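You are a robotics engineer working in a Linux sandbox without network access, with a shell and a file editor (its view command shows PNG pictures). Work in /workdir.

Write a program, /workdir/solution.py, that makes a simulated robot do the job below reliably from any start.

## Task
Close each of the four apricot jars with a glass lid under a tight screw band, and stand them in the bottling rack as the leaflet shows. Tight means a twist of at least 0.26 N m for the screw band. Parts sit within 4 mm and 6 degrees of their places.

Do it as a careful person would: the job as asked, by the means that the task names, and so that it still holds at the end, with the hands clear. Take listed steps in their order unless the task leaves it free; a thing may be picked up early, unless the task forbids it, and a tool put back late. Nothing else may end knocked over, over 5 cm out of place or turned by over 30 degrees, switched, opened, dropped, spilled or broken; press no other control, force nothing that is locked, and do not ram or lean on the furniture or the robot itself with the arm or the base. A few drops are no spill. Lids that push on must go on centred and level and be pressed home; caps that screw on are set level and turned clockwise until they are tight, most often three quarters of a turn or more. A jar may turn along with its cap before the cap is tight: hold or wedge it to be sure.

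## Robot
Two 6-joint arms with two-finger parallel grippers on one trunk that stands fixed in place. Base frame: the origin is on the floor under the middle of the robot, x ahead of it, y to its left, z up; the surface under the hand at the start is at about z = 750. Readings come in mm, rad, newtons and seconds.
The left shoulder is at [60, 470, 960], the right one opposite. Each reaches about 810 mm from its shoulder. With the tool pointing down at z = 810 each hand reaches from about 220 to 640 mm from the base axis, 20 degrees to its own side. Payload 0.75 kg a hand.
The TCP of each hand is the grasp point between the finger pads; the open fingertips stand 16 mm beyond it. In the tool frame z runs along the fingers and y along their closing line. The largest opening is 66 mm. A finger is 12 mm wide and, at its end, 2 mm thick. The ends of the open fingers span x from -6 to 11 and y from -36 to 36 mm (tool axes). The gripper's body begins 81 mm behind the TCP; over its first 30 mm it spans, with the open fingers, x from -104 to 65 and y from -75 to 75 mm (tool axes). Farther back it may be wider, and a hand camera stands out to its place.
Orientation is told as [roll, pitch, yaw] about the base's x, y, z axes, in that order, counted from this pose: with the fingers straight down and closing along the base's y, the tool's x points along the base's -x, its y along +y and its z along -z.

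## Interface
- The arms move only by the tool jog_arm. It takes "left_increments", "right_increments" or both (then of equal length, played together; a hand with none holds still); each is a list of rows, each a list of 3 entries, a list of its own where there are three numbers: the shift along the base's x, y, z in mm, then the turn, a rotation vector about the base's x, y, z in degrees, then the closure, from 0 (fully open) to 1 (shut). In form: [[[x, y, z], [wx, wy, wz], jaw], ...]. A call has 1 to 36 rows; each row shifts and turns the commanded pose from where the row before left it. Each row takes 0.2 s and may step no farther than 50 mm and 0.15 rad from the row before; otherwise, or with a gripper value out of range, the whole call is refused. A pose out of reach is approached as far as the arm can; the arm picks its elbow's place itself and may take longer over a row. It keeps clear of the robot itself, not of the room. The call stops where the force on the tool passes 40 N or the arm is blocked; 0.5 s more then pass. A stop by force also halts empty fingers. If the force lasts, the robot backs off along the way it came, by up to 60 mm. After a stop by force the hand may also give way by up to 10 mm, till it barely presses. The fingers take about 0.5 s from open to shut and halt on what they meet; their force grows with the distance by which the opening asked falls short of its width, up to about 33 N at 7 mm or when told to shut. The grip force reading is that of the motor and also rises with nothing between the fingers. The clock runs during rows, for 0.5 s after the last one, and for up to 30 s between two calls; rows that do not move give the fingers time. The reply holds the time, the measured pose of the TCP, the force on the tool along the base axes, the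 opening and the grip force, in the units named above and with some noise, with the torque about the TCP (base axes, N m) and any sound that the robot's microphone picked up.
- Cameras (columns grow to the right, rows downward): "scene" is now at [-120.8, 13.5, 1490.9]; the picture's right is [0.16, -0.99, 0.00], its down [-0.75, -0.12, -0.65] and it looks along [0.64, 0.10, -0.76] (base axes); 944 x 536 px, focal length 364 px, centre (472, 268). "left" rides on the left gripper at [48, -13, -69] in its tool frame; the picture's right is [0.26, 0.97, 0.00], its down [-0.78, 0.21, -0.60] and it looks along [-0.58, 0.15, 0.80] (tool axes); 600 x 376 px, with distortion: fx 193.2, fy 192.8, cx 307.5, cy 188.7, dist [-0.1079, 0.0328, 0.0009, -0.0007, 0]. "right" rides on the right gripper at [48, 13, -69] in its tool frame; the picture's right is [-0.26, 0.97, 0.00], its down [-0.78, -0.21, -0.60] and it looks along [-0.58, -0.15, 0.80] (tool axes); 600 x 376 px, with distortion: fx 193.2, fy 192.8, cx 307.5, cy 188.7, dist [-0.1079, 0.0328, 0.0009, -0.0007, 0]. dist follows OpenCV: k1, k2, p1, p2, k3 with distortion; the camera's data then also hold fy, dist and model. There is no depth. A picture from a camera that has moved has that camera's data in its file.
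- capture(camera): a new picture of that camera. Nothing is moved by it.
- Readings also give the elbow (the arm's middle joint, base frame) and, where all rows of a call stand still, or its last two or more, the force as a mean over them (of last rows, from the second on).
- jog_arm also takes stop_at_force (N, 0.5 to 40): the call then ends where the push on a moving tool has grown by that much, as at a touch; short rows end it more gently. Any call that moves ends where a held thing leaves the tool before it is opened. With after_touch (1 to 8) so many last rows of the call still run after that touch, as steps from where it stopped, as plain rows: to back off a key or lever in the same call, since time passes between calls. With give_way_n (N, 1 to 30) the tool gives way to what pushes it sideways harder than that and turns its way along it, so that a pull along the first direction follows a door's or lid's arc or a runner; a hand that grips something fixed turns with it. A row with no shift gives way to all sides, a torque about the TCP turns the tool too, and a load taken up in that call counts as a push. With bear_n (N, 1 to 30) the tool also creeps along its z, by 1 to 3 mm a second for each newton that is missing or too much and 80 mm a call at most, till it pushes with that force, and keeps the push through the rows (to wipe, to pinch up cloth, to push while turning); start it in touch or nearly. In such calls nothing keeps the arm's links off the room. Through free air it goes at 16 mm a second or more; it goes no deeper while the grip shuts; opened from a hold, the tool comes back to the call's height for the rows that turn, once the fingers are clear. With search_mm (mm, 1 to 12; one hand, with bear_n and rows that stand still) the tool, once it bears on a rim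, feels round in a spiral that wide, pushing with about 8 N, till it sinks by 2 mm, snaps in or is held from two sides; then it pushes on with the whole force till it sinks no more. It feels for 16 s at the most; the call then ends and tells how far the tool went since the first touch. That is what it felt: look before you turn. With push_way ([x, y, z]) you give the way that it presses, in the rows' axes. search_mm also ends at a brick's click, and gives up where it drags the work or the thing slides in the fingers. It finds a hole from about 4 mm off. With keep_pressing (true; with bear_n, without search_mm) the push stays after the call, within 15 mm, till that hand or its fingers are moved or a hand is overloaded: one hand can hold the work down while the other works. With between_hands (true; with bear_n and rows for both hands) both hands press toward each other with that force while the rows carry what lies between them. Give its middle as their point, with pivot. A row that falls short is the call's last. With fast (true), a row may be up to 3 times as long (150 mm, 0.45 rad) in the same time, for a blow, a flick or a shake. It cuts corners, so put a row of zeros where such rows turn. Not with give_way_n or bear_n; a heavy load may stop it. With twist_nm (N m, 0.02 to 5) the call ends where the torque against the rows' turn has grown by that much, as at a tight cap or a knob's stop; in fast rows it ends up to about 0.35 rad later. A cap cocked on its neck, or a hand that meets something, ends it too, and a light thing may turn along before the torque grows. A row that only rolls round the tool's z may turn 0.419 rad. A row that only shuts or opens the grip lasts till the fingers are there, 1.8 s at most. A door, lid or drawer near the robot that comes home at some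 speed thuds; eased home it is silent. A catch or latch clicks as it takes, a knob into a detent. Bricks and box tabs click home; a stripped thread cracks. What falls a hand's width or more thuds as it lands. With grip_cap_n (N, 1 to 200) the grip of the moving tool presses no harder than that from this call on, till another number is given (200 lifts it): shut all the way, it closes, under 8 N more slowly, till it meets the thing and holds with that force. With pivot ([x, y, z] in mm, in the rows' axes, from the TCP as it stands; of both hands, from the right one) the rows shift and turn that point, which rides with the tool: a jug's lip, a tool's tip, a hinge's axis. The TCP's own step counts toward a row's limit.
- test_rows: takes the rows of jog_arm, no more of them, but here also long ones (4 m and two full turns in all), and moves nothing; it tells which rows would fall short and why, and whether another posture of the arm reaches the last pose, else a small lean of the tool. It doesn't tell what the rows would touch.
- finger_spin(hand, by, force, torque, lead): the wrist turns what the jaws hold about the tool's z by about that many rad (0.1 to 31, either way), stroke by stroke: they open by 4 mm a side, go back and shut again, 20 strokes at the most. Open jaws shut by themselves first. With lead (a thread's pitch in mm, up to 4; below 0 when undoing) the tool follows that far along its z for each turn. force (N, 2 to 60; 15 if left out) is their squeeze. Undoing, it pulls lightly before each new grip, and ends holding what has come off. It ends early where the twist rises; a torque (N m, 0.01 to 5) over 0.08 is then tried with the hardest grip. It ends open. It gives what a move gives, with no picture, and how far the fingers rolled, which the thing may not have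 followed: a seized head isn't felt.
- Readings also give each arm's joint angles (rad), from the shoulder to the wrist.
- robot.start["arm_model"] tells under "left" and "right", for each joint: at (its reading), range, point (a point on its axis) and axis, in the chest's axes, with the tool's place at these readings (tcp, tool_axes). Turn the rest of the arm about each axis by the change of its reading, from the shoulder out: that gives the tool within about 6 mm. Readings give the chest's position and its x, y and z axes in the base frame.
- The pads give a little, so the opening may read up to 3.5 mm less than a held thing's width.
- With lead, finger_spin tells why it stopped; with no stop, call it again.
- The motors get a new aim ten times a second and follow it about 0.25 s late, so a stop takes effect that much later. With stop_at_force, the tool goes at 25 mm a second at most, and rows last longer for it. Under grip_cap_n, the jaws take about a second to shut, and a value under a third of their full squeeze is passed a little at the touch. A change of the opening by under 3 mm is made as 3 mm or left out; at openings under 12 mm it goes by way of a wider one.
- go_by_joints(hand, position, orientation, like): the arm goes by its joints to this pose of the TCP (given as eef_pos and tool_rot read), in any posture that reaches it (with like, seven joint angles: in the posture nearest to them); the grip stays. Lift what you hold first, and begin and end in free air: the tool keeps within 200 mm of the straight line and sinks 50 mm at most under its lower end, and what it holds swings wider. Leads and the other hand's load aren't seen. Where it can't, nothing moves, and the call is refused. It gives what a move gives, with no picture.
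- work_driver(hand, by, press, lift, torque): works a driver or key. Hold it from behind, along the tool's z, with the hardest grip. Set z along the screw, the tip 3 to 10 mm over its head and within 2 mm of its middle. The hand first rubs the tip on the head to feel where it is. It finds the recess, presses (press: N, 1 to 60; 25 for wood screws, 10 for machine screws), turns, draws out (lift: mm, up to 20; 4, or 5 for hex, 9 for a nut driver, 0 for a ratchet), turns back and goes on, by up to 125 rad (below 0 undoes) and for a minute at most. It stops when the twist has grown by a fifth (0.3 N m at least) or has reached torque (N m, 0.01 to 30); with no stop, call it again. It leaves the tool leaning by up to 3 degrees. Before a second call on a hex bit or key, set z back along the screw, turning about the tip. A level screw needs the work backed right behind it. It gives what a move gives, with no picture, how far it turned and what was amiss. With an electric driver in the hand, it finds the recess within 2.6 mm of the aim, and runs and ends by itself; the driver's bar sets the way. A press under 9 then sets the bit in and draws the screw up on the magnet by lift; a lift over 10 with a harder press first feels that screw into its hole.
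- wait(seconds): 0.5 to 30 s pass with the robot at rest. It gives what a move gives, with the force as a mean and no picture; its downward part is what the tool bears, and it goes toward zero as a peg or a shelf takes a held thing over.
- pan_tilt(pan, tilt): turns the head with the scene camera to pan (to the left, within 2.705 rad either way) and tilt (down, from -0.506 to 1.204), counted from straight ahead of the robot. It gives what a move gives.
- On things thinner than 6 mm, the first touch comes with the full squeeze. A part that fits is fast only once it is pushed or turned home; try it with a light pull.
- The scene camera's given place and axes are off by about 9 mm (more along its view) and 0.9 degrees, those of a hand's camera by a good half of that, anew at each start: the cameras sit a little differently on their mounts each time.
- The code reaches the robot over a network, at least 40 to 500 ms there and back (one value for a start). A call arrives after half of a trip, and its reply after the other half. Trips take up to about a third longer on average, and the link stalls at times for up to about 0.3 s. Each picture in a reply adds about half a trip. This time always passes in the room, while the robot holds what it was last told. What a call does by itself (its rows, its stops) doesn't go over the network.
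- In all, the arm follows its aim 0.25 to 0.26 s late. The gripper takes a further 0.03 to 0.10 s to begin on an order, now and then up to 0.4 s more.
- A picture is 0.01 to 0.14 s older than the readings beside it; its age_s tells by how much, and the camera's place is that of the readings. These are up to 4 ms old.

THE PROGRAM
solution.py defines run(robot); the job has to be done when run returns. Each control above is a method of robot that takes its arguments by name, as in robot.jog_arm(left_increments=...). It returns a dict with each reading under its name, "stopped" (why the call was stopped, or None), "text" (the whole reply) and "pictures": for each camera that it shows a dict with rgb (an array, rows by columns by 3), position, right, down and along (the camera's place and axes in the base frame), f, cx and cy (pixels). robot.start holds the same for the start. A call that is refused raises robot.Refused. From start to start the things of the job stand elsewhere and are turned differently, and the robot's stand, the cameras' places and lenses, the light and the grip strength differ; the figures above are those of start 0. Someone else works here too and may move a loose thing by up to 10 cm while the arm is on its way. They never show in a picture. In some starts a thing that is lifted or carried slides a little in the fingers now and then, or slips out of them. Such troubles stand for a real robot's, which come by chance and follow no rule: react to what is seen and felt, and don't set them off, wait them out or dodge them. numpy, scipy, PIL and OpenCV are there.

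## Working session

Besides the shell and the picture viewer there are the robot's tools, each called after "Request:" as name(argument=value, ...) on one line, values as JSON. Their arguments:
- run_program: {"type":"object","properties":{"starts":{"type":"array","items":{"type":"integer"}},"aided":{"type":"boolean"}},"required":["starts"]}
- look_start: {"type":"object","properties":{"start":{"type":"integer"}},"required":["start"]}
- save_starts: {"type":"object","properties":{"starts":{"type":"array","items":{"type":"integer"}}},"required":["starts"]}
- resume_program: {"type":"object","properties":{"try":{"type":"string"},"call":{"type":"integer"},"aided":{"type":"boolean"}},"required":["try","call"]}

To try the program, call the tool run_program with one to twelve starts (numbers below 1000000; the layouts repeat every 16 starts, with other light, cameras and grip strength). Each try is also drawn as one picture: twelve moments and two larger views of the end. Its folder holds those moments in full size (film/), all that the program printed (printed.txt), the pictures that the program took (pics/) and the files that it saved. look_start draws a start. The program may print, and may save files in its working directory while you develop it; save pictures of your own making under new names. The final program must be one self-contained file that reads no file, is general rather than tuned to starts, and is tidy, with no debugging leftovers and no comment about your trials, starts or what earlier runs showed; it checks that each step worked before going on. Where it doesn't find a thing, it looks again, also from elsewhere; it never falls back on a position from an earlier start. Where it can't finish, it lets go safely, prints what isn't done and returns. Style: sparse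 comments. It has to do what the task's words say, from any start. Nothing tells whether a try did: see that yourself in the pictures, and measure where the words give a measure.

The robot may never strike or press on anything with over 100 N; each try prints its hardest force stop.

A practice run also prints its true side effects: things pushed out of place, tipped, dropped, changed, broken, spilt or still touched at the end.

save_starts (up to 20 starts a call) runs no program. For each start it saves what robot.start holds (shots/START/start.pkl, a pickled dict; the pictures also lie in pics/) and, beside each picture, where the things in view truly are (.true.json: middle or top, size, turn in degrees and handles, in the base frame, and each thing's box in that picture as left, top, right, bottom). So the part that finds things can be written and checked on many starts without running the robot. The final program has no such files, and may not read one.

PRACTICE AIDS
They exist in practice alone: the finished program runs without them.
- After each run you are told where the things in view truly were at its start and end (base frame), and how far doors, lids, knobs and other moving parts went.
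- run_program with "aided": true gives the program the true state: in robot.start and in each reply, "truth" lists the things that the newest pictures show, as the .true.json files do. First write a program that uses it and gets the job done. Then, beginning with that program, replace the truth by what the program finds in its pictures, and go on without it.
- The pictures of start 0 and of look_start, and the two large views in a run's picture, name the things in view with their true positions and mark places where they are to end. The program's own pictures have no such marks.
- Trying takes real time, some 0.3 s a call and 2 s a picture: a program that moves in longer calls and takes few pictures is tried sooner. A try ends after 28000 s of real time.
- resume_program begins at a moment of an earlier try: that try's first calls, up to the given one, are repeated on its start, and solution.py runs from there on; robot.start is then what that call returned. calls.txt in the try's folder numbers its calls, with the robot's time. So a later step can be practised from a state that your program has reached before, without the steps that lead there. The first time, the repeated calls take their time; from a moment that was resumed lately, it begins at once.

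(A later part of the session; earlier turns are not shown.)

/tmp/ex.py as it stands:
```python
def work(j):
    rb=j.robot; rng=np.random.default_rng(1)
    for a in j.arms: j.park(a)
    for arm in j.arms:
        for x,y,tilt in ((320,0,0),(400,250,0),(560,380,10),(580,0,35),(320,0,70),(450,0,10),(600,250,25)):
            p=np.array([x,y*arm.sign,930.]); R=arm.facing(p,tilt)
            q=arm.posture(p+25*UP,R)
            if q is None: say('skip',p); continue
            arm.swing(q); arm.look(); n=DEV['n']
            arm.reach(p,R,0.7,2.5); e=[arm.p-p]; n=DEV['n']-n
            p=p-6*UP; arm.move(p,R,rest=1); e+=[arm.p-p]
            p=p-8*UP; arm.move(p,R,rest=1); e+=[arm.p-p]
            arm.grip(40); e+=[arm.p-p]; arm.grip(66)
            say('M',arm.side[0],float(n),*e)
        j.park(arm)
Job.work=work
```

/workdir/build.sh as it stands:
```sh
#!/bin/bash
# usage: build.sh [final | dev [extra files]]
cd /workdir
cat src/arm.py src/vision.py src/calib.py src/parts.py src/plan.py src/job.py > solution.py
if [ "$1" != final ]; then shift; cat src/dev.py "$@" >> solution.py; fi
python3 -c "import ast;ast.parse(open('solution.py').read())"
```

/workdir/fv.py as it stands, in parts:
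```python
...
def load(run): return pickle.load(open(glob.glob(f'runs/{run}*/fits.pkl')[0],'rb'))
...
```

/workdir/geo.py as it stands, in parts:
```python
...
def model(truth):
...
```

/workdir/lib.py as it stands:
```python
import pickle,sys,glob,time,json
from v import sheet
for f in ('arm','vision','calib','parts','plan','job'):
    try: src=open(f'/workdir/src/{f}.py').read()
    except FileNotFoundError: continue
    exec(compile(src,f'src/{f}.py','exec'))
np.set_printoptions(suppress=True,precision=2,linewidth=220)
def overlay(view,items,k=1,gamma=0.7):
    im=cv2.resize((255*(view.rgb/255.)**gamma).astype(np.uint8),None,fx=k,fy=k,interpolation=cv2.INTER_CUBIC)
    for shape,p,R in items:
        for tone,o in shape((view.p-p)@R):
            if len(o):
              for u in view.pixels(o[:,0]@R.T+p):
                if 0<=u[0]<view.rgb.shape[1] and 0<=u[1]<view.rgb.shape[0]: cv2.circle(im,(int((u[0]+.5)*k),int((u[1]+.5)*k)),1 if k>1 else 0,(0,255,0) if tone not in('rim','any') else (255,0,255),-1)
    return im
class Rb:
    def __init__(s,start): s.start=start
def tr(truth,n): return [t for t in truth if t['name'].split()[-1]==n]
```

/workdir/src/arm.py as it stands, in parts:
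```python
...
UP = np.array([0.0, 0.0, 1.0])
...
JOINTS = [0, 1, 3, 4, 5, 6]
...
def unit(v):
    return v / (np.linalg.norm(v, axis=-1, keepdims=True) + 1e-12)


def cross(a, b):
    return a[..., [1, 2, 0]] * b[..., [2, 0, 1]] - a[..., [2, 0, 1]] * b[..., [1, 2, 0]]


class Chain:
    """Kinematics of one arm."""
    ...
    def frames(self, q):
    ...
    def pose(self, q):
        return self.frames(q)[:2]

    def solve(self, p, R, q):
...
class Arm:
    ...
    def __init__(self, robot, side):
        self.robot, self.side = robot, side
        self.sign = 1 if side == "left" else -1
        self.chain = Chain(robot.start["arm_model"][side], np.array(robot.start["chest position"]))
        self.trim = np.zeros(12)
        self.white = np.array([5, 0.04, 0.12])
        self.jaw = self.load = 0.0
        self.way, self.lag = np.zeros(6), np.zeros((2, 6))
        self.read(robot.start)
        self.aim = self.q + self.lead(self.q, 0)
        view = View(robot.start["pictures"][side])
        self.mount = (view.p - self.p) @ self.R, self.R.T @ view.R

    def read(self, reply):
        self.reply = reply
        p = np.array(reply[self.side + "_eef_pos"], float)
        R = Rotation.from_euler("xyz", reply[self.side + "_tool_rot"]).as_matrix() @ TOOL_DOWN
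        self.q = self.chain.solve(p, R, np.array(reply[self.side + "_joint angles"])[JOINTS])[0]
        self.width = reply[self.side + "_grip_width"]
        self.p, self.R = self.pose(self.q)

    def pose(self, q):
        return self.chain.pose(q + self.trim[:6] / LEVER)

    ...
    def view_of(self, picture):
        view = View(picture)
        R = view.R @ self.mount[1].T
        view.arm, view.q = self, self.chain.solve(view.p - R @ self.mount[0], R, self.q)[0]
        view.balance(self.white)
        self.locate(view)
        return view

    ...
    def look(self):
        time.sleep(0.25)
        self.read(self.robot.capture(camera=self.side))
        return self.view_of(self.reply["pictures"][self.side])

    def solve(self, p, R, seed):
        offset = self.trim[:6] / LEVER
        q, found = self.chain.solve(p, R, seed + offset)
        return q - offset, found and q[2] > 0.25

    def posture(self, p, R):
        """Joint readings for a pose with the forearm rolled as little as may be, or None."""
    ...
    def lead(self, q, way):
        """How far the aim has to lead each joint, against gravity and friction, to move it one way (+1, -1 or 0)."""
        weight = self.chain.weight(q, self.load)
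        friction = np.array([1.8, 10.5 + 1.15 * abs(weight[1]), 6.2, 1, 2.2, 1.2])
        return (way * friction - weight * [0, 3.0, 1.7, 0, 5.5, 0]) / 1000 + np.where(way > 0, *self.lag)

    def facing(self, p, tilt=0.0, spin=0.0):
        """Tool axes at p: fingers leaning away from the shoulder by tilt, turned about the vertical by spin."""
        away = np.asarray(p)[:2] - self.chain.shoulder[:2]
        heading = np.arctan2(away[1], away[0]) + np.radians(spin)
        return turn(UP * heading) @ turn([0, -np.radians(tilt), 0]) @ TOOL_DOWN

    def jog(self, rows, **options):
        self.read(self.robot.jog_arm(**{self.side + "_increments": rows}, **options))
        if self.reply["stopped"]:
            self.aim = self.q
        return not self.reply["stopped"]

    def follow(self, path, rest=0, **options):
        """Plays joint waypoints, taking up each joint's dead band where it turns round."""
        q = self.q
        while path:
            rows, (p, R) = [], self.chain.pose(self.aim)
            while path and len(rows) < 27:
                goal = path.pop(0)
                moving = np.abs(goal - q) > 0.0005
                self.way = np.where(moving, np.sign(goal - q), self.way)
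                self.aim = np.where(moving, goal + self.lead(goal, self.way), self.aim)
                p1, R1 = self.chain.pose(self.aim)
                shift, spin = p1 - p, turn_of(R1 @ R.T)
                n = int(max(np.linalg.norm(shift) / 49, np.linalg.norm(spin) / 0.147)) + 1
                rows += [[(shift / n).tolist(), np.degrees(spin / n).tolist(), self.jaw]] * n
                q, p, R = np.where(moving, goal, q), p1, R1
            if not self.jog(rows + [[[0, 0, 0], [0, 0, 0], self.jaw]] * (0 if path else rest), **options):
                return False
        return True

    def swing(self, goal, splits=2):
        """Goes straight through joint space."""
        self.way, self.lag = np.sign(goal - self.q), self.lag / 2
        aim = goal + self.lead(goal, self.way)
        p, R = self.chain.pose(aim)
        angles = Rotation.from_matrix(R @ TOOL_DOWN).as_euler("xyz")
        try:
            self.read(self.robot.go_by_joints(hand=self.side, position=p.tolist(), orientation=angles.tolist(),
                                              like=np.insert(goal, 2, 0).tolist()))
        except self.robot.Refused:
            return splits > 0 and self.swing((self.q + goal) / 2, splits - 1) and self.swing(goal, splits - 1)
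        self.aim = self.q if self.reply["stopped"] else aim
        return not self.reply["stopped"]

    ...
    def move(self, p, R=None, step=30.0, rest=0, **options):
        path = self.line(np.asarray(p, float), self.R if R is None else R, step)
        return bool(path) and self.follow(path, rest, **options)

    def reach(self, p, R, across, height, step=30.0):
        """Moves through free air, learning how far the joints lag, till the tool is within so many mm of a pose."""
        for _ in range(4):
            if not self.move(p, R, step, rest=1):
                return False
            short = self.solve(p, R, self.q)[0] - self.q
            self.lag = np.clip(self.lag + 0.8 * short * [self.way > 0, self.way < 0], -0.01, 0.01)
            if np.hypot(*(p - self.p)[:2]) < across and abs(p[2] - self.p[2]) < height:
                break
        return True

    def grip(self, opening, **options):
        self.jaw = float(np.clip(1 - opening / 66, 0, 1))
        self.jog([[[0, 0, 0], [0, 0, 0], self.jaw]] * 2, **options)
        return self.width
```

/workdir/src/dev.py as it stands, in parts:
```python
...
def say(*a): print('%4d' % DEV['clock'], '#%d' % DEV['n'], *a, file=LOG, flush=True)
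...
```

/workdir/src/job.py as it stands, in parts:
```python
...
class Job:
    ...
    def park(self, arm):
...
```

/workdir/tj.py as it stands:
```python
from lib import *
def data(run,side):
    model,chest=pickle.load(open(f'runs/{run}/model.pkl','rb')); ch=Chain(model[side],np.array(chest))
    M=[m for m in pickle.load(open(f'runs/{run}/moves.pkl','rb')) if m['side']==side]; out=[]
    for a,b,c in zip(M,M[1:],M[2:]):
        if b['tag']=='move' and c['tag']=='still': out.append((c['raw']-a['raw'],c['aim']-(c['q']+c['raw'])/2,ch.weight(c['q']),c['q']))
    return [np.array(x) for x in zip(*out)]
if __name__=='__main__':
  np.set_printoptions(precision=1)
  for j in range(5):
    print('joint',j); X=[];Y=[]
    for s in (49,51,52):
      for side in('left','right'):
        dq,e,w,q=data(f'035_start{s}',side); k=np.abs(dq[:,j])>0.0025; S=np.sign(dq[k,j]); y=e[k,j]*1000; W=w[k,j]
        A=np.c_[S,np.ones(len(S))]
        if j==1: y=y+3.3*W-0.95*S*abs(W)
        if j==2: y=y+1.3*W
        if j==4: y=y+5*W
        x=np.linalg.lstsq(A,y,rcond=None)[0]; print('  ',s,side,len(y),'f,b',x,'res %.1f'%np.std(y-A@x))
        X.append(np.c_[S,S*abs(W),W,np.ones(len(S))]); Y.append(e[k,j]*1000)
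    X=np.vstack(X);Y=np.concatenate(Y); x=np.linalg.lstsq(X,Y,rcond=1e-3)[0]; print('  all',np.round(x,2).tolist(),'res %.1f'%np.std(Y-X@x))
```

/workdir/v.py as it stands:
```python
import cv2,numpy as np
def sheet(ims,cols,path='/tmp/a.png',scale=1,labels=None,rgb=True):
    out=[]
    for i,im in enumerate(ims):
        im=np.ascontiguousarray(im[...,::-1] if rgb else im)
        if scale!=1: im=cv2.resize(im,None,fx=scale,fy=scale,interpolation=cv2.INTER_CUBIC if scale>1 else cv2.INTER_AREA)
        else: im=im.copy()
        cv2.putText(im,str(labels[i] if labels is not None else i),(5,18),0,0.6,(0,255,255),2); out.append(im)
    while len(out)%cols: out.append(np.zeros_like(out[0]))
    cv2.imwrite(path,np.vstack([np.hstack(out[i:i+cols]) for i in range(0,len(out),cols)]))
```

Request:
run_program(starts=[52])

```text
start 52: the program ran to its end; ended at 7 s after 4 calls; force stops 0; side effects: none; picture: runs/036_start52/film.png
truly, at the start (base frame, mm): apricot preserve jar middle [490.0, 508.0, 792.0], turned 167.0 degrees; glass jar lid middle [615.0, 505.0, 760.0], turned -30.0 degrees; apricot preserve jar middle [702.0, -156.0, 804.0], turned -93.0 degrees; glass jar lid middle [618.0, -113.0, 772.0], turned 17.0 degrees; apricot preserve jar middle [465.0, 261.0, 804.0], turned 89.0 degrees; glass jar lid middle [452.0, 369.0, 772.0], turned -164.0 degrees; apricot preserve jar middle [560.0, -334.0, 789.0], turned 1.0 degrees; glass jar lid middle [684.0, -251.0, 772.0], turned 105.0 degrees; screw band middle [630.0, 420.0, 771.0], turned -90.0 degrees; screw band middle [434.0, -148.0, 771.0], turned -144.0 degrees; screw band middle [607.0, 266.0, 771.0], turned -139.0 degrees; screw band middle [486.0, -266.0, 771.0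], turned -146.0 degrees; bottling rack middle [555.0, 90.0, 784.0], turned -90.0 degrees; khaki shorts middle [590.0, -425.0, 782.0], its own corners (two of the hem, then the upper outer ends) [[602.0, -378.0, 751.0], [471.0, -388.0, 751.0], [472.0, -492.0, 755.0], [621.0, -517.0, 752.0]], the middle of its top edge [515.0, -445.0, 751.0], 18% lying open; bottling board middle [570.0, 90.0, 756.0], turned -90.0 degrees
truly, at the end (base frame, mm): apricot preserve jar middle [490.0, 508.0, 792.0], turned 167.0 degrees; apricot preserve jar middle [702.0, -156.0, 804.0], turned -93.0 degrees; glass jar lid middle [618.0, -113.0, 772.0], turned 17.0 degrees; apricot preserve jar middle [465.0, 261.0, 804.0], turned 89.0 degrees; glass jar lid middle [452.0, 369.0, 772.0], turned -164.0 degrees; apricot preserve jar middle [560.0, -334.0, 789.0], turned 1.0 degrees; glass jar lid middle [684.0, -251.0, 772.0], turned 105.0 degrees; screw band middle [434.0, -148.0, 771.0], turned -144.0 degrees; screw band middle [607.0, 266.0, 771.0], turned -139.0 degrees; screw band middle [486.0, -266.0, 771.0], turned -146.0 degrees; bottling rack middle [555.0, 90.0, 784.0], turned -90.0 degrees; bottling board middle [570.0, 90.0, 756.0], turned -90.0 degrees; khaki shorts middle [590.0, -425.0, 782.0], its own corners (two of the hem, then the upper outer ends) [[602.0, -378.0, 751.0], [471.0, -388.0, 751.0], [472.0, -492.0, 755.0], [621.0, -517.0, 752.0]], the middle of its top edge [515.0, -445.0, 751.0], 18% lying open
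FAILED KeyError('left_eef_pos')
```

```bash
cd /workdir; cat runs/036_start52/log.txt
```

```text
   6 #4 KeyError('left_eef_pos') [('run', 1546), ('run', 1474), ('work', 1568), ('look', 130), ('read', 93)]
   6 #4 end
```

```bash
cd /workdir; python3 - <<'E'
s=open('src/arm.py').read()
s=s.replace('''        self.read(self.robot.capture(camera=self.side))
        return self.view_of(self.reply["pictures"][self.side])''','''        view = self.view_of(self.robot.capture(camera=self.side)["pictures"][self.side])
        self.q = view.q
        self.p, self.R = self.pose(self.q)
        return view''')
open('src/arm.py','w').write(s)
E
./build.sh dev /tmp/ex.py
```

```text
(no output)
```

Request:
run_program(starts=[52], aided=true)

```text
start 52: the program ran to its end; ended at 99 s after 90 calls; force stops 0; side effects: none; picture: runs/037_start52/film.png
truly, at the start (base frame, mm): apricot preserve jar middle [490.0, 508.0, 792.0], turned 167.0 degrees; glass jar lid middle [615.0, 505.0, 760.0], turned -30.0 degrees; apricot preserve jar middle [702.0, -156.0, 804.0], turned -93.0 degrees; glass jar lid middle [618.0, -113.0, 772.0], turned 17.0 degrees; apricot preserve jar middle [465.0, 261.0, 804.0], turned 89.0 degrees; glass jar lid middle [452.0, 369.0, 772.0], turned -164.0 degrees; apricot preserve jar middle [560.0, -334.0, 789.0], turned 1.0 degrees; glass jar lid middle [684.0, -251.0, 772.0], turned 105.0 degrees; screw band middle [630.0, 420.0, 771.0], turned -90.0 degrees; screw band middle [434.0, -148.0, 771.0], turned -144.0 degrees; screw band middle [607.0, 266.0, 771.0], turned -139.0 degrees; screw band middle [486.0, -266.0, 771.0], turned -146.0 degrees; bottling rack middle [555.0, 90.0, 784.0], turned -90.0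 degrees; khaki shorts middle [590.0, -425.0, 782.0], its own corners (two of the hem, then the upper outer ends) [[602.0, -378.0, 751.0], [471.0, -388.0, 751.0], [472.0, -492.0, 755.0], [621.0, -517.0, 752.0]], the middle of its top edge [515.0, -445.0, 751.0], 18% lying open; bottling board middle [570.0, 90.0, 756.0], turned -90.0 degrees
truly, at the end (base frame, mm): apricot preserve jar middle [490.0, 508.0, 792.0], turned 167.0 degrees; glass jar lid middle [615.0, 505.0, 760.0], turned -30.0 degrees; apricot preserve jar middle [702.0, -156.0, 804.0], turned -93.0 degrees; glass jar lid middle [618.0, -113.0, 772.0], turned 17.0 degrees; apricot preserve jar middle [465.0, 261.0, 804.0], turned 89.0 degrees; glass jar lid middle [452.0, 369.0, 772.0], turned -164.0 degrees; apricot preserve jar middle [560.0, -334.0, 789.0], turned 1.0 degrees; glass jar lid middle [684.0, -251.0, 772.0], turned 105.0 degrees; screw band middle [630.0, 420.0, 771.0], turned -90.0 degrees; screw band middle [434.0, -148.0, 771.0], turned -144.0 degrees; screw band middle [607.0, 266.0, 771.0], turned -139.0 degrees; screw band middle [486.0, -266.0, 771.0], turned -146.0 degrees; khaki shorts middle [590.0, -425.0, 782.0], its own corners (two of the hem, then the upper outer ends) [[602.0, -378.0, 751.0], [471.0, -388.0, 751.0], [472.0, -492.0, 755.0], [621.0, -517.0, 752.0]], the middle of its top edge [515.0, -445.0, 751.0], 18% lying open
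```

```bash
cd /workdir; cat runs/037_start52/log.txt
```

```text
  15 #12 M l 4.0 [ 0.8 -0.7  0.2] [-0.  -0.8 -1.4] [ 0.6 -1.3  2.1] [ 1.2 -0.9  2.4]
  23 #20 M l 2.0 [-0.  -0.4 -2.1] [-1.2  0.9 -0.7] [-0.7  0.5  1.7] [-1.1  0.6 -0.2]
  30 #27 M l 1.0 [-0.2  0.4  1.4] [-0.4  0.8  0.7] [-1.2  0.2  0.6] [-1.   0.  -0.1]
  30 #27 skip [580.   0. 930.]
  38 #34 M l 1.0 [ 0.2  0.4 -1.5] [-0.2  0.6  0.4] [ 0.1 -0.4  2.4] [ 0.  -0.7  2.5]
  38 #34 skip [450.   0. 930.]
  48 #44 M l 4.0 [ 0.1 -1.6  2. ] [-3.   0.7  0.1] [-0.8 -0.7  3.6] [ 0.3 -0.2  3.7]
  58 #52 M r 1.0 [-0.2  0.2 -1. ] [ 0.5 -0.6  0.2] [0.7 0.2 1. ] [ 0.4 -0.2 -2.4]
  68 #62 M r 4.0 [-0.6  0.4  0.3] [-0.9  0.   0. ] [-0.7  0.3  1.5] [-1.2 -0.4 -0.2]
  77 #71 M r 3.0 [ 0.2 -0.5  1.6] [-0.1 -0.6  1.5] [-0.2 -0.5  1.2] [-0.3 -0.5  0.7]
  77 #71 skip [580.   0. 930.]
  88 #81 M r 4.0 [ 0.8  0.1 -0.8] [0.7 1.  1.3] [-0.1  0.7  1.7] [-0.8  0.8  1.3]
  88 #81 skip [450.   0. 930.]
  97 #89 M r 2.0 [0.3 0.3 0.2] [-1.6 -0.7 -0.6] [-1.9  0.2 -1.4] [-2.  -0.1 -2.1]
  98 #90 end
```

```bash
cd /workdir; python3 - <<'E'
s=open('src/arm.py').read()
a=s.index('    def reach(self'); b=s.index('    def grip(')
s=s[:a]+'''    def point(self, tip):
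        return self.p + self.R @ tip

    def learn(self, goal):
        self.lag = np.clip(self.lag + 0.7 * (goal - self.q) * [self.way > 0, self.way < 0], -0.01, 0.01)

    def reach(self, target, R, tip=(0, 0, 0), across=0.7, height=3, step=30.0):
        """Brings a point of the tool exactly to a target in free air; the last bit is left to the light joints."""
        for _ in range(3):
            if not self.move(target - R @ tip, R, step, rest=1):
                return False
            self.learn(self.solve(target - R @ tip, R, self.q)[0])
            miss = target - self.point(tip)
            if np.hypot(*miss[:2]) < 4 and abs(miss[2]) < height:
                break
        for _ in range(2):
            miss = (target - self.point(tip))[:2]
            if not across < np.hypot(*miss) < 6:
                break
            points, axes = self.chain.frames(self.q)[2:]
            levers = cross(axes, self.point(tip) - points)[:, :2] * np.c_[[1, 0, 0, 1, 1, 0]]
            goal = self.q + levers @ np.linalg.solve(levers.T @ levers + 3000 * np.eye(2), miss)
            if not self.follow([goal], rest=1):
                return False
            self.learn(goal)
        return True

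'''+s[b:]
open('src/arm.py','w').write(s)
e=open('/tmp/ex.py').read()
e=e.replace('arm.reach(p,R,0.7,2.5)','arm.reach(p,R); R=arm.R').replace('(580,0,35)','(560,0,35)').replace('(450,0,10)','(420,0,10)').replace('930.','910.')
open('/tmp/ex.py','w').write(e)
E
./build.sh dev /tmp/ex.py
```

```text
(no output)
```

Request:
run_program(starts=[52], aided=true)

```text
start 52: the program ran to its end; ended at 140 s after 130 calls; force stops 0; side effects: none; picture: runs/038_start52/film.png
truly, at the start (base frame, mm): apricot preserve jar middle [490.0, 508.0, 792.0], turned 167.0 degrees; glass jar lid middle [615.0, 505.0, 760.0], turned -30.0 degrees; apricot preserve jar middle [702.0, -156.0, 804.0], turned -93.0 degrees; glass jar lid middle [618.0, -113.0, 772.0], turned 17.0 degrees; apricot preserve jar middle [465.0, 261.0, 804.0], turned 89.0 degrees; glass jar lid middle [452.0, 369.0, 772.0], turned -164.0 degrees; apricot preserve jar middle [560.0, -334.0, 789.0], turned 1.0 degrees; glass jar lid middle [684.0, -251.0, 772.0], turned 105.0 degrees; screw band middle [630.0, 420.0, 771.0], turned -90.0 degrees; screw band middle [434.0, -148.0, 771.0], turned -144.0 degrees; screw band middle [607.0, 266.0, 771.0], turned -139.0 degrees; screw band middle [486.0, -266.0, 771.0], turned -146.0 degrees; bottling rack middle [555.0, 90.0, 784.0], turned -90.0 degrees; khaki shorts middle [590.0, -425.0, 782.0], its own corners (two of the hem, then the upper outer ends) [[602.0, -378.0, 751.0], [471.0, -388.0, 751.0], [472.0, -492.0, 755.0], [621.0, -517.0, 752.0]], the middle of its top edge [515.0, -445.0, 751.0], 18% lying open; bottling board middle [570.0, 90.0, 756.0], turned -90.0 degrees
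truly, at the end (base frame, mm): apricot preserve jar middle [490.0, 508.0, 792.0], turned 167.0 degrees; glass jar lid middle [615.0, 505.0, 760.0], turned -30.0 degrees; apricot preserve jar middle [702.0, -156.0, 804.0], turned -93.0 degrees; glass jar lid middle [618.0, -113.0, 772.0], turned 17.0 degrees; apricot preserve jar middle [465.0, 261.0, 804.0], turned 89.0 degrees; glass jar lid middle [452.0, 369.0, 772.0], turned -164.0 degrees; apricot preserve jar middle [560.0, -334.0, 789.0], turned 1.0 degrees; glass jar lid middle [684.0, -251.0, 772.0], turned 105.0 degrees; screw band middle [630.0, 420.0, 771.0], turned -90.0 degrees; screw band middle [434.0, -148.0, 771.0], turned -144.0 degrees; screw band middle [607.0, 266.0, 771.0], turned -139.0 degrees; screw band middle [486.0, -266.0, 771.0], turned -146.0 degrees; khaki shorts middle [590.0, -425.0, 782.0], its own corners (two of the hem, then the upper outer ends) [[602.0, -378.0, 751.0], [471.0, -388.0, 751.0], [472.0, -492.0, 755.0], [621.0, -517.0, 752.0]], the middle of its top edge [515.0, -445.0, 751.0], 18% lying open
```

```bash
cd /workdir; cat runs/038_start52/log.txt
```

```text
  14 #11 M l 3.0 [ 1.1 -0.4 -2.4] [ 0.1 -1.2  3. ] [-0.1 -1.2  3.1] [-0.1 -1.1  2.6]
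  23 #20 M l 3.0 [-0.3  0.  -1.7] [ 0.6 -0.3  1.7] [ 1.2 -0.9  2.2] [ 1.1 -0.4  1.7]
  30 #27 M l 1.0 [0.4 0.3 1.1] [0.7 0.3 1.7] [-0.3  0.5  1.4] [-0.5  0.3  0.8]
  39 #36 M l 3.0 [ 0.2  0.6 -1.9] [0.2 0.5 0.4] [0.2 0.3 2. ] [-0.7 -0.3 -0.2]
  48 #45 M l 3.0 [-1.8  0.1 -8.5] [-1.5 -0.5 -1.8] [-0.2 -0.8  2. ] [ 0.3 -0.5  1.7]
  60 #55 M l 4.0 [ 0.1 -0.3 -2.6] [ 0.9 -1.5  3.9] [ 1.6 -0.9  1. ] [ 1.4 -0.8  0.4]
  69 #64 M l 3.0 [-0.7 -0.6 -0.3] [ 0.7 -1.3  2.8] [ 0.6 -1.1  2. ] [ 0.7 -1.4  0.9]
  80 #74 M r 3.0 [-0.3 -0.5 -3. ] [0.5 1.4 1.2] [1.1 2.5 3.6] [0.5 1.7 0.6]
  89 #83 M r 3.0 [-0.7 -0.9  0.5] [ 1.1 -0.1  1. ] [ 0.1 -0.5  0.8] [-0.5 -0.7 -0.6]
  97 #91 M r 2.0 [0.3 0.1 1.5] [0.2 0.1 0.8] [0.2 0.3 1. ] [0.1 0.2 0. ]
 108 #102 M r 5.0 [1.3 2.3 9. ] [-2.1 -3.6 -9.5] [-1.2 -3.9 -5.1] [-1.2 -4.2 -6.6]
 118 #111 M r 3.0 [-1.6 -0.   1.5] [ 0.3 -0.9  0.4] [-0.7  0.3  1.3] [-0.7  0.5  1.1]
 129 #120 M r 3.0 [1.1 1.5 4.5] [1.1 1.6 0.6] [0.9 1.5 1.5] [0.3 1.4 0.1]
 137 #129 M r 3.0 [-0.3  0.3 -5.6] [0.1 0.1 0.1] [1.6 1.1 6.3] [1.8 1.  4.6]
 139 #130 end
```

```bash
cd /workdir; cat > /tmp/q.py <<'E'
import sys; sys.path.insert(0,'/workdir')
from lib import *
np.set_printoptions(precision=0)
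M=pickle.load(open('runs/038_start52/moves.pkl','rb'))
for side,rg in (('left',(37,45)),('right',(92,102)),('right',(121,129))):
  L=[m for m in M if m['side']==side]
  for m0,m in zip(L,L[1:]):
    if rg[0]<=m['n']<=rg[1]: print(m['n'],'%.1f'%m['t'],'daim',(m['aim']-m0['aim'])[:5]*1000,'dq',(m['raw']-m0['raw'])[:5]*1000,'e',(m['aim']-m['raw'])[:5]*1000,np.degrees(m['raw'][[1,2,4]]))
E
python3 /tmp/q.py
```

```text
37 41.3 daim [0. 0. 0. 0. 0.] dq [  309.  -597.  1297.     1. -1312.] e [ -309.   590. -1314.     4.  1318.] [ 18. 120. -28.]
39 42.6 daim [  312.  -524.  1327.    -2. -1402.] dq [  3.  77.   7.  11. -79.] e [ -1. -11.   6. -10.  -5.] [ 22. 120. -32.]
40 43.5 daim [ 0.  0.  0.  0. 26.] dq [ 2.  0.  0.  7. 19.] e [ -3. -11.   6. -17.   2.] [ 22. 120. -31.]
41 44.5 daim [-1.  0.  0.  7.  8.] dq [ 0.  0.  5. -9.  4.] e [ -3. -11.   1.  -1.   6.] [ 22. 120. -31.]
42 45.5 daim [ -4. -33. -16. -14.   7.] dq [-2. -4. -5. -9. 16.] e [ -6. -40. -10.  -6.  -3.] [ 22. 120. -30.]
43 46.4 daim [ -0.  53.  12.   0. -32.] dq [ -5.  18.   0. -12. -28.] e [-1. -5.  2.  6. -7.] [ 23. 120. -32.]
44 47.6 daim [0. 0. 0. 0. 0.] dq [-2.  0.  2. -9.  0.] e [ 1. -5. -0. 15. -7.] [ 23. 120. -32.]
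45 48.7 daim [0. 0. 0. 0. 0.] dq [ 2.  2.  0. 25.  0.] e [ -1.  -7.  -0. -10.  -7.] [ 23. 120. -32.]
92 99.0 daim [0. 0. 0. 0. 0.] dq [ 578.  422. -783.    0.  -56.] e [-579. -422.  774.    1.   60.] [51. 39. 55.]
94 100.3 daim [ 576.  416. -710.    1. -141.] dq [  0.   5.  50.   0. -64.] e [ -3. -11.  14.   3. -17.] [52. 42. 51.]
95 101.2 daim [ -1.   8.  13.   2. -11.] dq [ -2.   4.  28.   5. -30.] e [-2. -7. -2. -0.  2.] [52. 43. 49.]
96 102.3 daim [  4. -48. -22.  -4.  13.] dq [  3. -19.  19. -12.  -2.] e [ -1. -37. -43.   8.  17.] [51. 45. 49.]
97 103.3 daim [ -1.   0.   0.   0. -35.] dq [  0.   0.  -7.   2. -33.] e [ -2. -37. -36.   6.  15.] [51. 44. 47.]
98 104.2 daim [-2.  0.  0.  0. 21.] dq [ 0. -2. -1.  2. 16.] e [ -4. -35. -35.   4.  20.] [51. 44. 48.]
99 105.2 daim [ -1. -14.  98.  -0. -69.] dq [ -3.   2.  70.   3. -45.] e [ -2. -51.  -7.   0.  -4.] [51. 48. 46.]
100 106.1 daim [  2.  42.  15.  -0. -21.] dq [ -2.   0.  13.  -7. -21.] e [ 2. -9. -5.  7. -4.] [51. 49. 45.]
101 107.3 daim [0. 0. 0. 0. 0.] dq [ 2.  0.  6. -1. -6.] e [ -0.  -9. -11.   8.   2.] [51. 49. 44.]
102 108.9 daim [0. 0. 0. 0. 0.] dq [0. 0. 0. 3. 0.] e [ -0.  -9. -11.   5.   2.] [51. 49. 44.]
121 130.5 daim [0. 0. 0. 0. 0.] dq [-531. -253.  365.    0. -357.] e [ 530.  203. -373.   -2.  362.] [32. 72. 52.]
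123 131.8 daim [-531. -190.  420.    1. -438.] dq [ -1.  29.  22.   0. -60.] e [ -1. -16.  25.  -2. -16.] [33. 73. 48.]
124 132.7 daim [ 2.  0.  0.  0. 39.] dq [ 0.  2. 11.  0. 25.] e [  1. -18.  14.  -2.  -3.] [33. 74. 50.]
125 133.7 daim [  0.   0.   0.   0. -28.] dq [  0.   0.   5.   1. -25.] e [  1. -18.   9.  -3.  -6.] [33. 74. 48.]
126 134.6 daim [-2.  5.  0.  0. -4.] dq [ 0.  2.  0. -1. -3.] e [ -1. -15.   9.  -2.  -6.] [34. 74. 48.]
127 135.6 daim [  0.   9.   2.   5. -21.] dq [  0.   3.   4.   7. -16.] e [ -1.  -9.   6.  -4. -11.] [34. 74. 47.]
128 136.8 daim [0. 0. 0. 0. 0.] dq [ 0.  0.  5.  0. -9.] e [-1. -9.  1. -4. -2.] [34. 75. 47.]
129 137.9 daim [0. 0. 0. 0. 0.] dq [0. 0. 0. 0. 0.] e [-1. -9.  1. -4. -2.] [34. 75. 47.]
```

```bash
cd /workdir; cat > /tmp/q.py <<'E'
import sys; sys.path.insert(0,'/workdir')
from tj import *
from scipy.optimize import least_squares
D=[]
for k,(s,side) in enumerate((s,side) for s in (49,51,52) for side in('left','right')):
    run=f'035_start{s}'; model,chest=pickle.load(open(f'runs/{run}/model.pkl','rb')); ch=Chain(model[side],np.array(chest))
    for dq,e,w,q in zip(*data(run,side)):
        p,R,pts,ax=ch.frames(q); D.append((k,dq,e,w,np.vstack([cross(ax,p-pts).T/1000,ax.T]),q))
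K,DQ,E,W,J,Q=[np.array(x) for x in zip(*D)]
def res(x,lam,n,wr,det=False):
    Jw=J*np.r_[1,1,1,wr,wr,wr][:,None]; A=np.linalg.inv(Jw.transpose(0,2,1)@Jw+lam**2*np.eye(6))*lam**2
    e=np.einsum('nij,nj->ni',np.eye(6)-np.linalg.matrix_power(A,n),E)*1000
    out=[]
    for j in (0,1,2,3,4):
        k=np.abs(DQ[:,j])>0.0025; S=np.sign(DQ[k,j]); X=np.c_[S,S*abs(W[k,j]),W[k,j],np.ones(k.sum())][:,[0,1,2,3] if j in(1,2,4) else [0,3]]
        c=np.linalg.lstsq(X,e[k,j],rcond=None)[0]; out.append(np.std(e[k,j]-X@c))
        if det: print(j,c)
    return np.array(out)
print(res(0,1e-5,1,1))
for wr in (0.1,0.3,1):
  for lam in (0.02,0.04,0.07,0.12):
    for n in (1,): print(wr,lam,n,res(0,lam,n,wr))
k=np.abs(DQ[:,2])>0.0025
for lo,hi in((0,45),(45,60),(60,90),(90,180)):
  for s in (1,-1):
    m=k&(np.sign(DQ[:,2])==s)&(np.degrees(Q[:,2])>lo)&(np.degrees(Q[:,2])<hi); print(lo,hi,s,m.sum(),(E[m,2]*1000).mean().round(1),(E[m,2]*1000).std().round(1),W[m,2].mean().round(1))
E
python3 /tmp/q.py 2>&1 | grep -v -i warn
```

```text
  m=k&(np.sign(DQ[:,2])==s)&(np.degrees(Q[:,2])>lo)&(np.degrees(Q[:,2])<hi); print(lo,hi,s,m.sum(),(E[m,2]*1000).mean().round(1),(E[m,2]*1000).std().round(1),W[m,2].mean().round(1))
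  ret = ret.dtype.type(ret / rcount)
  ret = _var(a, axis=axis, dtype=dtype, out=out, ddof=ddof,
  arrmean = um.true_divide(arrmean, div, out=arrmean,
  ret = ret.dtype.type(ret / rcount)
[1.91 3.24 4.37 4.92 3.67]
0.1 0.02 1 [1.76 3.05 3.91 3.17 3.24]
0.1 0.04 1 [1.59 2.8  3.48 1.8  3.11]
0.1 0.07 1 [1.44 2.64 3.41 1.16 3.46]
0.1 0.12 1 [1.32 2.51 3.61 0.88 3.5 ]
0.3 0.02 1 [1.87 3.17 4.21 4.55 3.55]
0.3 0.04 1 [1.77 3.02 3.88 3.75 3.31]
0.3 0.07 1 [1.62 2.77 3.51 2.63 3.01]
0.3 0.12 1 [1.43 2.47 3.49 1.64 2.73]
1 0.02 1 [1.89 3.19 4.25 4.81 3.61]
1 0.04 1 [1.82 3.08 3.99 4.51 3.46]
1 0.07 1 [1.7  2.85 3.62 3.87 3.2 ]
1 0.12 1 [1.51 2.52 3.48 2.85 2.82]
0 45 1 0 nan nan nan
0 45 -1 0 nan nan nan
45 60 1 25 -1.0 5.0 4.1
45 60 -1 7 -11.2 4.5 4.1
60 90 1 21 -2.4 4.8 4.1
60 90 -1 10 -14.7 4.4 4.1
90 180 1 31 0.4 4.2 3.7
90 180 -1 33 -11.7 3.2 3.5
```

```bash
cd /workdir; cat > /tmp/q.py <<'E'
import numpy as np,re
np.set_printoptions(precision=1,suppress=True,linewidth=200)
A=np.array([[float(x) for x in re.findall(r'-?\d+\.\d*',l.split(' M ')[1])] for s in (49,51,52) for l in open(f'runs/035_start{s}/log.txt') if ' M ' in l]).reshape(-1,6,9)
d=A[:,1,6:]-A[:,0,6:]; print(np.sqrt((d**2).mean(0)),np.sort(np.hypot(d[:,0],d[:,1])))
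E
python3 /tmp/q.py
python3 - <<'E'
s=open('/workdir/src/arm.py').read()
a=s.index('    def point(self'); b=s.index('    def grip(')
s=s[:a]+'''    def point(self, tip):
        return self.p + self.R @ tip

    def close_in(self, target, R, way, stages, tip=(0, 0, 0)):
        """Brings a point of the tool toward a target in stages, each of which makes up for the last one's miss."""
        for back in stages:
            if not self.move(target + back * way + self.lag - R @ tip, R, 14, rest=2):
                return False
            miss = target + back * way - self.point(tip)
            self.lag = np.clip(self.lag + 0.8 * miss, -5, 5)
        return True

'''+s[b:]
s=s.replace(" / 1000 + np.where(way > 0, *self.lag)"," / 1000")
s=s.replace("        self.way, self.lag = np.zeros(6), np.zeros((2, 6))\n","        self.lag = np.zeros(3)\n")
s=s.replace('''                self.way = np.where(moving, np.sign(goal - q), self.way)
                self.aim = np.where(moving, goal + self.lead(goal, self.way), self.aim)
''','''                self.aim = np.where(moving, goal + self.lead(goal, np.sign(goal - q)), self.aim)
''')
s=s.replace('''        self.way, self.lag = np.sign(goal - self.q), self.lag / 2
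        aim = goal + self.lead(goal, self.way)
''','''        aim, self.lag = goal + self.lead(goal, np.sign(goal - self.q)), np.zeros(3)
''')
open('/workdir/src/arm.py','w').write(s)
E
cat > /tmp/ex.py <<'E'
def work(j):
    for a in j.arms: j.park(a)
    for arm in j.arms:
        for x,y,tilt in ((320,0,0),(400,250,0),(560,380,10),(560,0,35),(320,0,70),(420,0,10),(600,250,25)):
            p=np.array([x,y*arm.sign,890.]); R=arm.facing(p,tilt)
            q=arm.posture(p+45*UP,R)
            if q is None: say('skip',p); continue
            arm.swing(q); arm.look(); e=[]
            for h in (22,14,7,0): arm.close_in(p,R,UP,[h]); e+=[arm.p-p-h*UP]
            arm.grip(40); e+=[arm.p-p]; arm.grip(66)
            say('M',arm.side[0],*e)
        j.park(arm)
Job.work=work
E
./build.sh dev /tmp/ex.py
```

```text
[0.8 0.9 0.9] [0.  0.2 0.3 0.4 0.4 0.5 0.5 0.6 0.6 0.7 0.7 0.7 0.7 0.8 0.9 1.  1.1 1.1 1.2 1.3 1.4 1.8 2.7 2.7]
```

Request:
run_program(starts=[52], aided=true)

```text
start 52: the program ran to its end; ended at 147 s after 116 calls; force stops 0; side effects: none; picture: runs/039_start52/film.png
truly, at the start (base frame, mm): apricot preserve jar middle [490.0, 508.0, 792.0], turned 167.0 degrees; glass jar lid middle [615.0, 505.0, 760.0], turned -30.0 degrees; apricot preserve jar middle [702.0, -156.0, 804.0], turned -93.0 degrees; glass jar lid middle [618.0, -113.0, 772.0], turned 17.0 degrees; apricot preserve jar middle [465.0, 261.0, 804.0], turned 89.0 degrees; glass jar lid middle [452.0, 369.0, 772.0], turned -164.0 degrees; apricot preserve jar middle [560.0, -334.0, 789.0], turned 1.0 degrees; glass jar lid middle [684.0, -251.0, 772.0], turned 105.0 degrees; screw band middle [630.0, 420.0, 771.0], turned -90.0 degrees; screw band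 middle [434.0, -148.0, 771.0], turned -144.0 degrees; screw band middle [607.0, 266.0, 771.0], turned -139.0 degrees; screw band middle [486.0, -266.0, 771.0], turned -146.0 degrees; bottling rack middle [555.0, 90.0, 784.0], turned -90.0 degrees; khaki shorts middle [590.0, -425.0, 782.0], its own corners (two of the hem, then the upper outer ends) [[602.0, -378.0, 751.0], [471.0, -388.0, 751.0], [472.0, -492.0, 755.0], [621.0, -517.0, 752.0]], the middle of its top edge [515.0, -445.0, 751.0], 18% lying open; bottling board middle [570.0, 90.0, 756.0], turned -90.0 degrees
truly, at the end (base frame, mm): apricot preserve jar middle [490.0, 508.0, 792.0], turned 167.0 degrees; glass jar lid middle [615.0, 505.0, 760.0], turned -30.0 degrees; apricot preserve jar middle [702.0, -156.0, 804.0], turned -93.0 degrees; glass jar lid middle [618.0, -113.0, 772.0], turned 17.0 degrees; apricot preserve jar middle [465.0, 261.0, 804.0], turned 89.0 degrees; glass jar lid middle [452.0, 369.0, 772.0], turned -164.0 degrees; apricot preserve jar middle [560.0, -334.0, 789.0], turned 1.0 degrees; glass jar lid middle [684.0, -251.0, 772.0], turned 105.0 degrees; screw band middle [630.0, 420.0, 771.0], turned -90.0 degrees; screw band middle [434.0, -148.0, 771.0], turned -144.0 degrees; screw band middle [607.0, 266.0, 771.0], turned -139.0 degrees; screw band middle [486.0, -266.0, 771.0], turned -146.0 degrees; khaki shorts middle [590.0, -425.0, 782.0], its own corners (two of the hem, then the upper outer ends) [[602.0, -378.0, 751.0], [471.0, -388.0, 751.0], [472.0, -492.0, 755.0], [621.0, -517.0, 752.0]], the middle of its top edge [515.0, -445.0, 751.0], 18% lying open
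```

```bash
cd /workdir; cat runs/039_start52/log.txt
```

```text
  14 #10 M l [-0.2  0.5  0.6] [ 0.5 -0.5  1. ] [ 0.1  0.5 -1.7] [ 0.5 -0.2 -0.2] [ 0.3 -0.2 -0.9]
  24 #18 M l [0.8 0.6 0.9] [-0.1  0.5 -1.1] [ 0.4 -0.2 -0.7] [-0.6 -0.   0.5] [-1.   0.1 -1.5]
  33 #26 M l [-0.3  0.2 -0.3] [0.7 0.5 0.6] [-0.1  0.4  0. ] [-0.4  0.4  0.8] [-0.3  0.1  0.4]
  43 #34 M l [ 0.2 -0.8  2.8] [ 0.3 -0.4  3.5] [-1.8  3.1 -6.4] [0.9 0.6 1.5] [0.7 0.3 1. ]
  53 #42 M l [-0.   1.6 -1.4] [-0.2 -0.3 -0.3] [-0.4 -1.4  0.4] [-0.4 -0.2 -0.7] [ 1.   0.6 -1.2]
  64 #50 M l [0.6 0.7 1.4] [ 0.8  0.9 -1. ] [ 0.3 -0.3 -1. ] [-0.3 -0.7 -0.2] [-0.8 -1.7 -1.7]
  73 #58 M l [0.2 0.8 0.8] [ 0.2 -0.7 -0.4] [-0.4 -0.3 -0.1] [1.  0.1 0.9] [ 0.5  0.6 -0.7]
  86 #67 M r [-0.4  0.4  1.4] [-0.  -0.5  0.8] [ 0.3  0.2 -0.6] [-0.2 -0.6 -0.2] [ 0.2 -1.4 -2. ]
  95 #75 M r [0.5 0.1 1.7] [-0.8 -0.4  0.1] [ 0.1  0.4 -1.1] [ 0.7  0.2 -0.1] [ 0.5 -0.4 -1.5]
 105 #83 M r [-0.5  0.2 -0.1] [1.3 0.2 1.4] [ 0.2 -0.   0.6] [-0.7 -0.2 -0.1] [-1.  -0.3 -0.6]
 114 #91 M r [-0.2 -0.7  1.4] [-0.7 -0.4  0.6] [0.7 1.7 1.8] [-2.3 -2.  -9.2] [-2.7 -2.4 -9.1]
 125 #99 M r [-0.6  1.  -1.8] [ 0.8 -0.8  1.4] [-0.3 -0.3 -1.2] [-0.8  1.1  0.5] [-0.7  1.6  0.2]
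 136 #107 M r [ 1.1 -1.   0.5] [ 1.1 -0.5  3.3] [-0.8 -0.1 -1.4] [-0.   1.   0.7] [-0.2  0.4 -0.7]
 145 #115 M r [-0.6 -0.2  1.1] [0.3 0.1 0.1] [-0.  -0.1 -0.2] [-0.5 -0.3  0.6] [-0.8  0.3 -1. ]
 147 #116 end
```

```bash
cd /workdir; cat > /tmp/q.py <<'E'
import sys; sys.path.insert(0,'/workdir')
from lib import *
np.set_printoptions(precision=0)
M=pickle.load(open('runs/039_start52/moves.pkl','rb'))
for side,rg in (('left',(28,35)),('right',(85,92)),('right',(101,107))):
  L=[m for m in M if m['side']==side]
  for m0,m in zip(L,L[1:]):
    if rg[0]<=m['n']<=rg[1]: print(m['n'],'%.1f'%m['t'],'daim',(m['aim']-m0['aim'])[:5]*1000,'dq',(m['raw']-m0['raw'])[:5]*1000,'e',(m['aim']-m['raw'])[:5]*1000,np.degrees(m['raw'][[1,2,4]]))
  print()
E
python3 /tmp/q.py
```

```text
29 37.2 daim [ 574.  408. -712.    0. -140.] dq [  0.   9.  53.   0. -63.] e [  2. -13.  14.   1. -16.] [52. 42. 51.]
30 38.3 daim [ -4. -43.  30.   0. -32.] dq [ -2.  -2.  31.   7. -33.] e [ -0. -54.  12.  -6. -15.] [52. 43. 49.]
31 40.1 daim [  0.  50.  24.  -1. -28.] dq [  0.  -4.  60.  -2. -47.] e [ -0.   0. -24.  -5.   4.] [52. 47. 47.]
32 41.3 daim [  5.  18. -40.  -1.  14.] dq [  2.  16. -35.  -8.  14.] e [  3.   2. -29.   2.   4.] [53. 45. 47.]
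33 42.4 daim [0. 0. 0. 0. 0.] dq [ 0.  4. -2.  0.  2.] e [  3.  -2. -27.   2.   2.] [53. 45. 48.]
34 43.6 daim [0. 0. 0. 0. 0.] dq [ 0. -2.  2.  5. -7.] e [  3.   0. -29.  -3.   9.] [53. 45. 47.]
35 45.8 daim [0. 0. 0. 0. 0.] dq [  309.  -604.  1310.    -9. -1313.] e [ -306.   604. -1339.     6.  1322.] [ 18. 120. -28.]

86 108.8 daim [ 580.  408. -717.   -0. -135.] dq [  0.   5.  66.   0. -75.] e [ 2. -4. -7.  1. -1.] [52. 43. 50.]
87 109.9 daim [  1.   8.  15.   0. -23.] dq [  2.   2.  27.  -2. -28.] e [  1.   2. -19.   3.   4.] [52. 45. 49.]
88 111.1 daim [ -4.   9.  -4.  -0. -17.] dq [  0.  14.  -6.   2. -14.] e [ -3.  -3. -17.   1.   1.] [52. 44. 48.]
89 112.2 daim [ -1.  -1.  43.   1. -30.] dq [  0.   1.  51.  -3. -37.] e [ -4.  -5. -25.   5.   8.] [52. 47. 46.]
90 113.4 daim [0. 0. 0. 0. 0.] dq [ 0.  0. -2.  0.  5.] e [ -4.  -5. -23.   5.   3.] [52. 47. 46.]
91 114.5 daim [0. 0. 0. 0. 0.] dq [  0.   0.   7.   1. -12.] e [ -4.  -5. -30.   4.  15.] [52. 47. 45.]
92 116.7 daim [0. 0. 0. 0. 0.] dq [  307.  -598.  1267.    -3. -1283.] e [ -311.   593. -1297.     7.  1298.] [ 18. 120. -28.]

102 130.2 daim [ -152.   323. -1281.     0.  1968.] dq [ -1.   4.  71.   0. -70.] e [  0. -50.  -4.  -3.  -1.] [46. 47. 77.]
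103 131.4 daim [  6.  48.  21.  -1. -25.] dq [  0.   3.  11.  -2. -16.] e [  6.  -5.   6.  -1. -10.] [46. 48. 76.]
104 132.6 daim [  2.   4.  26.  -0. -29.] dq [  3.   2.  35.   0. -34.] e [ 5. -4. -3. -2. -5.] [46. 50. 74.]
105 133.7 daim [ -1.   6.   9.   0. -15.] dq [  0.   7.   3.   0. -13.] e [ 4. -5.  3. -2. -7.] [47. 50. 73.]
106 134.9 daim [0. 0. 0. 0. 0.] dq [ 0.  0.  5.  0. -3.] e [ 4. -5. -2. -2. -4.] [47. 50. 73.]
107 136.0 daim [0. 0. 0. 0. 0.] dq [0. 3. 0. 0. 0.] e [ 4. -8. -2. -2. -4.] [47. 50. 73.]
```

```bash
cd /workdir; cat > /tmp/ex.py <<'E'
def work(j):
    for a in j.arms: j.park(a)
    np.set_printoptions(precision=0)
    arm=j.arms[1]; p=np.array([560,0,900.]); R=arm.facing(p,35)
    arm.swing(arm.posture(p+40*UP,R)); arm.move(p+30*UP,R,rest=3)
    rad=unit((p-arm.chain.shoulder)*[1,1,0])
    for d,n in ((-3*UP,14),(-1.5*rad,8),(1.5*rad,10)):
        for k in range(n):
            c,Rc=arm.chain.pose(arm.aim); arm.aim=arm.chain.solve(c+d,Rc,arm.aim)[0]
            raw0=np.array(arm.reply['right_joint angles'])[JOINTS]
            arm.jog([[d.tolist(),[0,0,0],0]]+[[[0,0,0],[0,0,0],0]]*2); raw=np.array(arm.reply['right_joint angles'])[JOINTS]
            m=arm.p-c-d
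            say('M','%5.1f %5.1f'%(m@rad,m[2]),'dq',(raw-raw0)[[1,2,4]]*1000,'e',(arm.aim-raw)[[1,2,4]]*1000,np.degrees(raw[[1,2,4]]),[l for l in arm.reply['text'].split('\n') if not l.startswith(('clock','left','right','chest','head'))])
        say('')
Job.work=work
E
./build.sh dev /tmp/ex.py
```

```text
(no output)
```

Request:
resume_program(try="039_start52", call=2)

```text
start 52: the program ran to its end; ended at 4 s after 0 calls; force stops 0; side effects: none; picture: runs/040_start52/film.png
truly, at the start (base frame, mm): apricot preserve jar middle [490.0, 508.0, 792.0], turned 167.0 degrees; glass jar lid middle [615.0, 505.0, 760.0], turned -30.0 degrees; apricot preserve jar middle [702.0, -156.0, 804.0], turned -93.0 degrees; glass jar lid middle [618.0, -113.0, 772.0], turned 17.0 degrees; apricot preserve jar middle [465.0, 261.0, 804.0], turned 89.0 degrees; glass jar lid middle [452.0, 369.0, 772.0], turned -164.0 degrees; apricot preserve jar middle [560.0, -334.0, 789.0], turned 1.0 degrees; glass jar lid middle [684.0, -251.0, 772.0], turned 105.0 degrees; screw band middle [630.0, 420.0, 771.0], turned -90.0 degrees; screw band middle [434.0, -148.0, 771.0], turned -144.0 degrees; screw band middle [607.0, 266.0, 771.0], turned -139.0 degrees; screw band middle [486.0, -266.0, 771.0], turned -146.0 degrees; bottling rack middle [555.0, 90.0, 784.0], turned -90.0 degrees; khaki shorts middle [590.0, -425.0, 782.0], its own corners (two of the hem, then the upper outer ends) [[602.0, -378.0, 751.0], [471.0, -388.0, 751.0], [472.0, -492.0, 755.0], [621.0, -517.0, 752.0]], the middle of its top edge [515.0, -445.0, 751.0], 18% lying open; bottling board middle [570.0, 90.0, 756.0], turned -90.0 degrees
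truly, at the end (base frame, mm): apricot preserve jar middle [490.0, 508.0, 792.0], turned 167.0 degrees; glass jar lid middle [615.0, 505.0, 760.0], turned -30.0 degrees; apricot preserve jar middle [702.0, -156.0, 804.0], turned -93.0 degrees; glass jar lid middle [618.0, -113.0, 772.0], turned 17.0 degrees; apricot preserve jar middle [465.0, 261.0, 804.0], turned 89.0 degrees; glass jar lid middle [452.0, 369.0, 772.0], turned -164.0 degrees; apricot preserve jar middle [560.0, -334.0, 789.0], turned 1.0 degrees; glass jar lid middle [684.0, -251.0, 772.0], turned 105.0 degrees; screw band middle [630.0, 420.0, 771.0], turned -90.0 degrees; screw band middle [434.0, -148.0, 771.0], turned -144.0 degrees; screw band middle [607.0, 266.0, 771.0], turned -139.0 degrees; screw band middle [486.0, -266.0, 771.0], turned -146.0 degrees; khaki shorts middle [590.0, -425.0, 782.0], its own corners (two of the hem, then the upper outer ends) [[602.0, -378.0, 751.0], [471.0, -388.0, 751.0], [472.0, -492.0, 755.0], [621.0, -517.0, 752.0]], the middle of its top edge [515.0, -445.0, 751.0], 18% lying open
FAILED KeyError('left')
```

```bash
cd /workdir; cut -c10-150 runs/040_start52/log.txt
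```

```text
eyError('left') [('run', 1547), ('run', 1475), ('__init__', 1041), ('__init__', 88)]
nd
```

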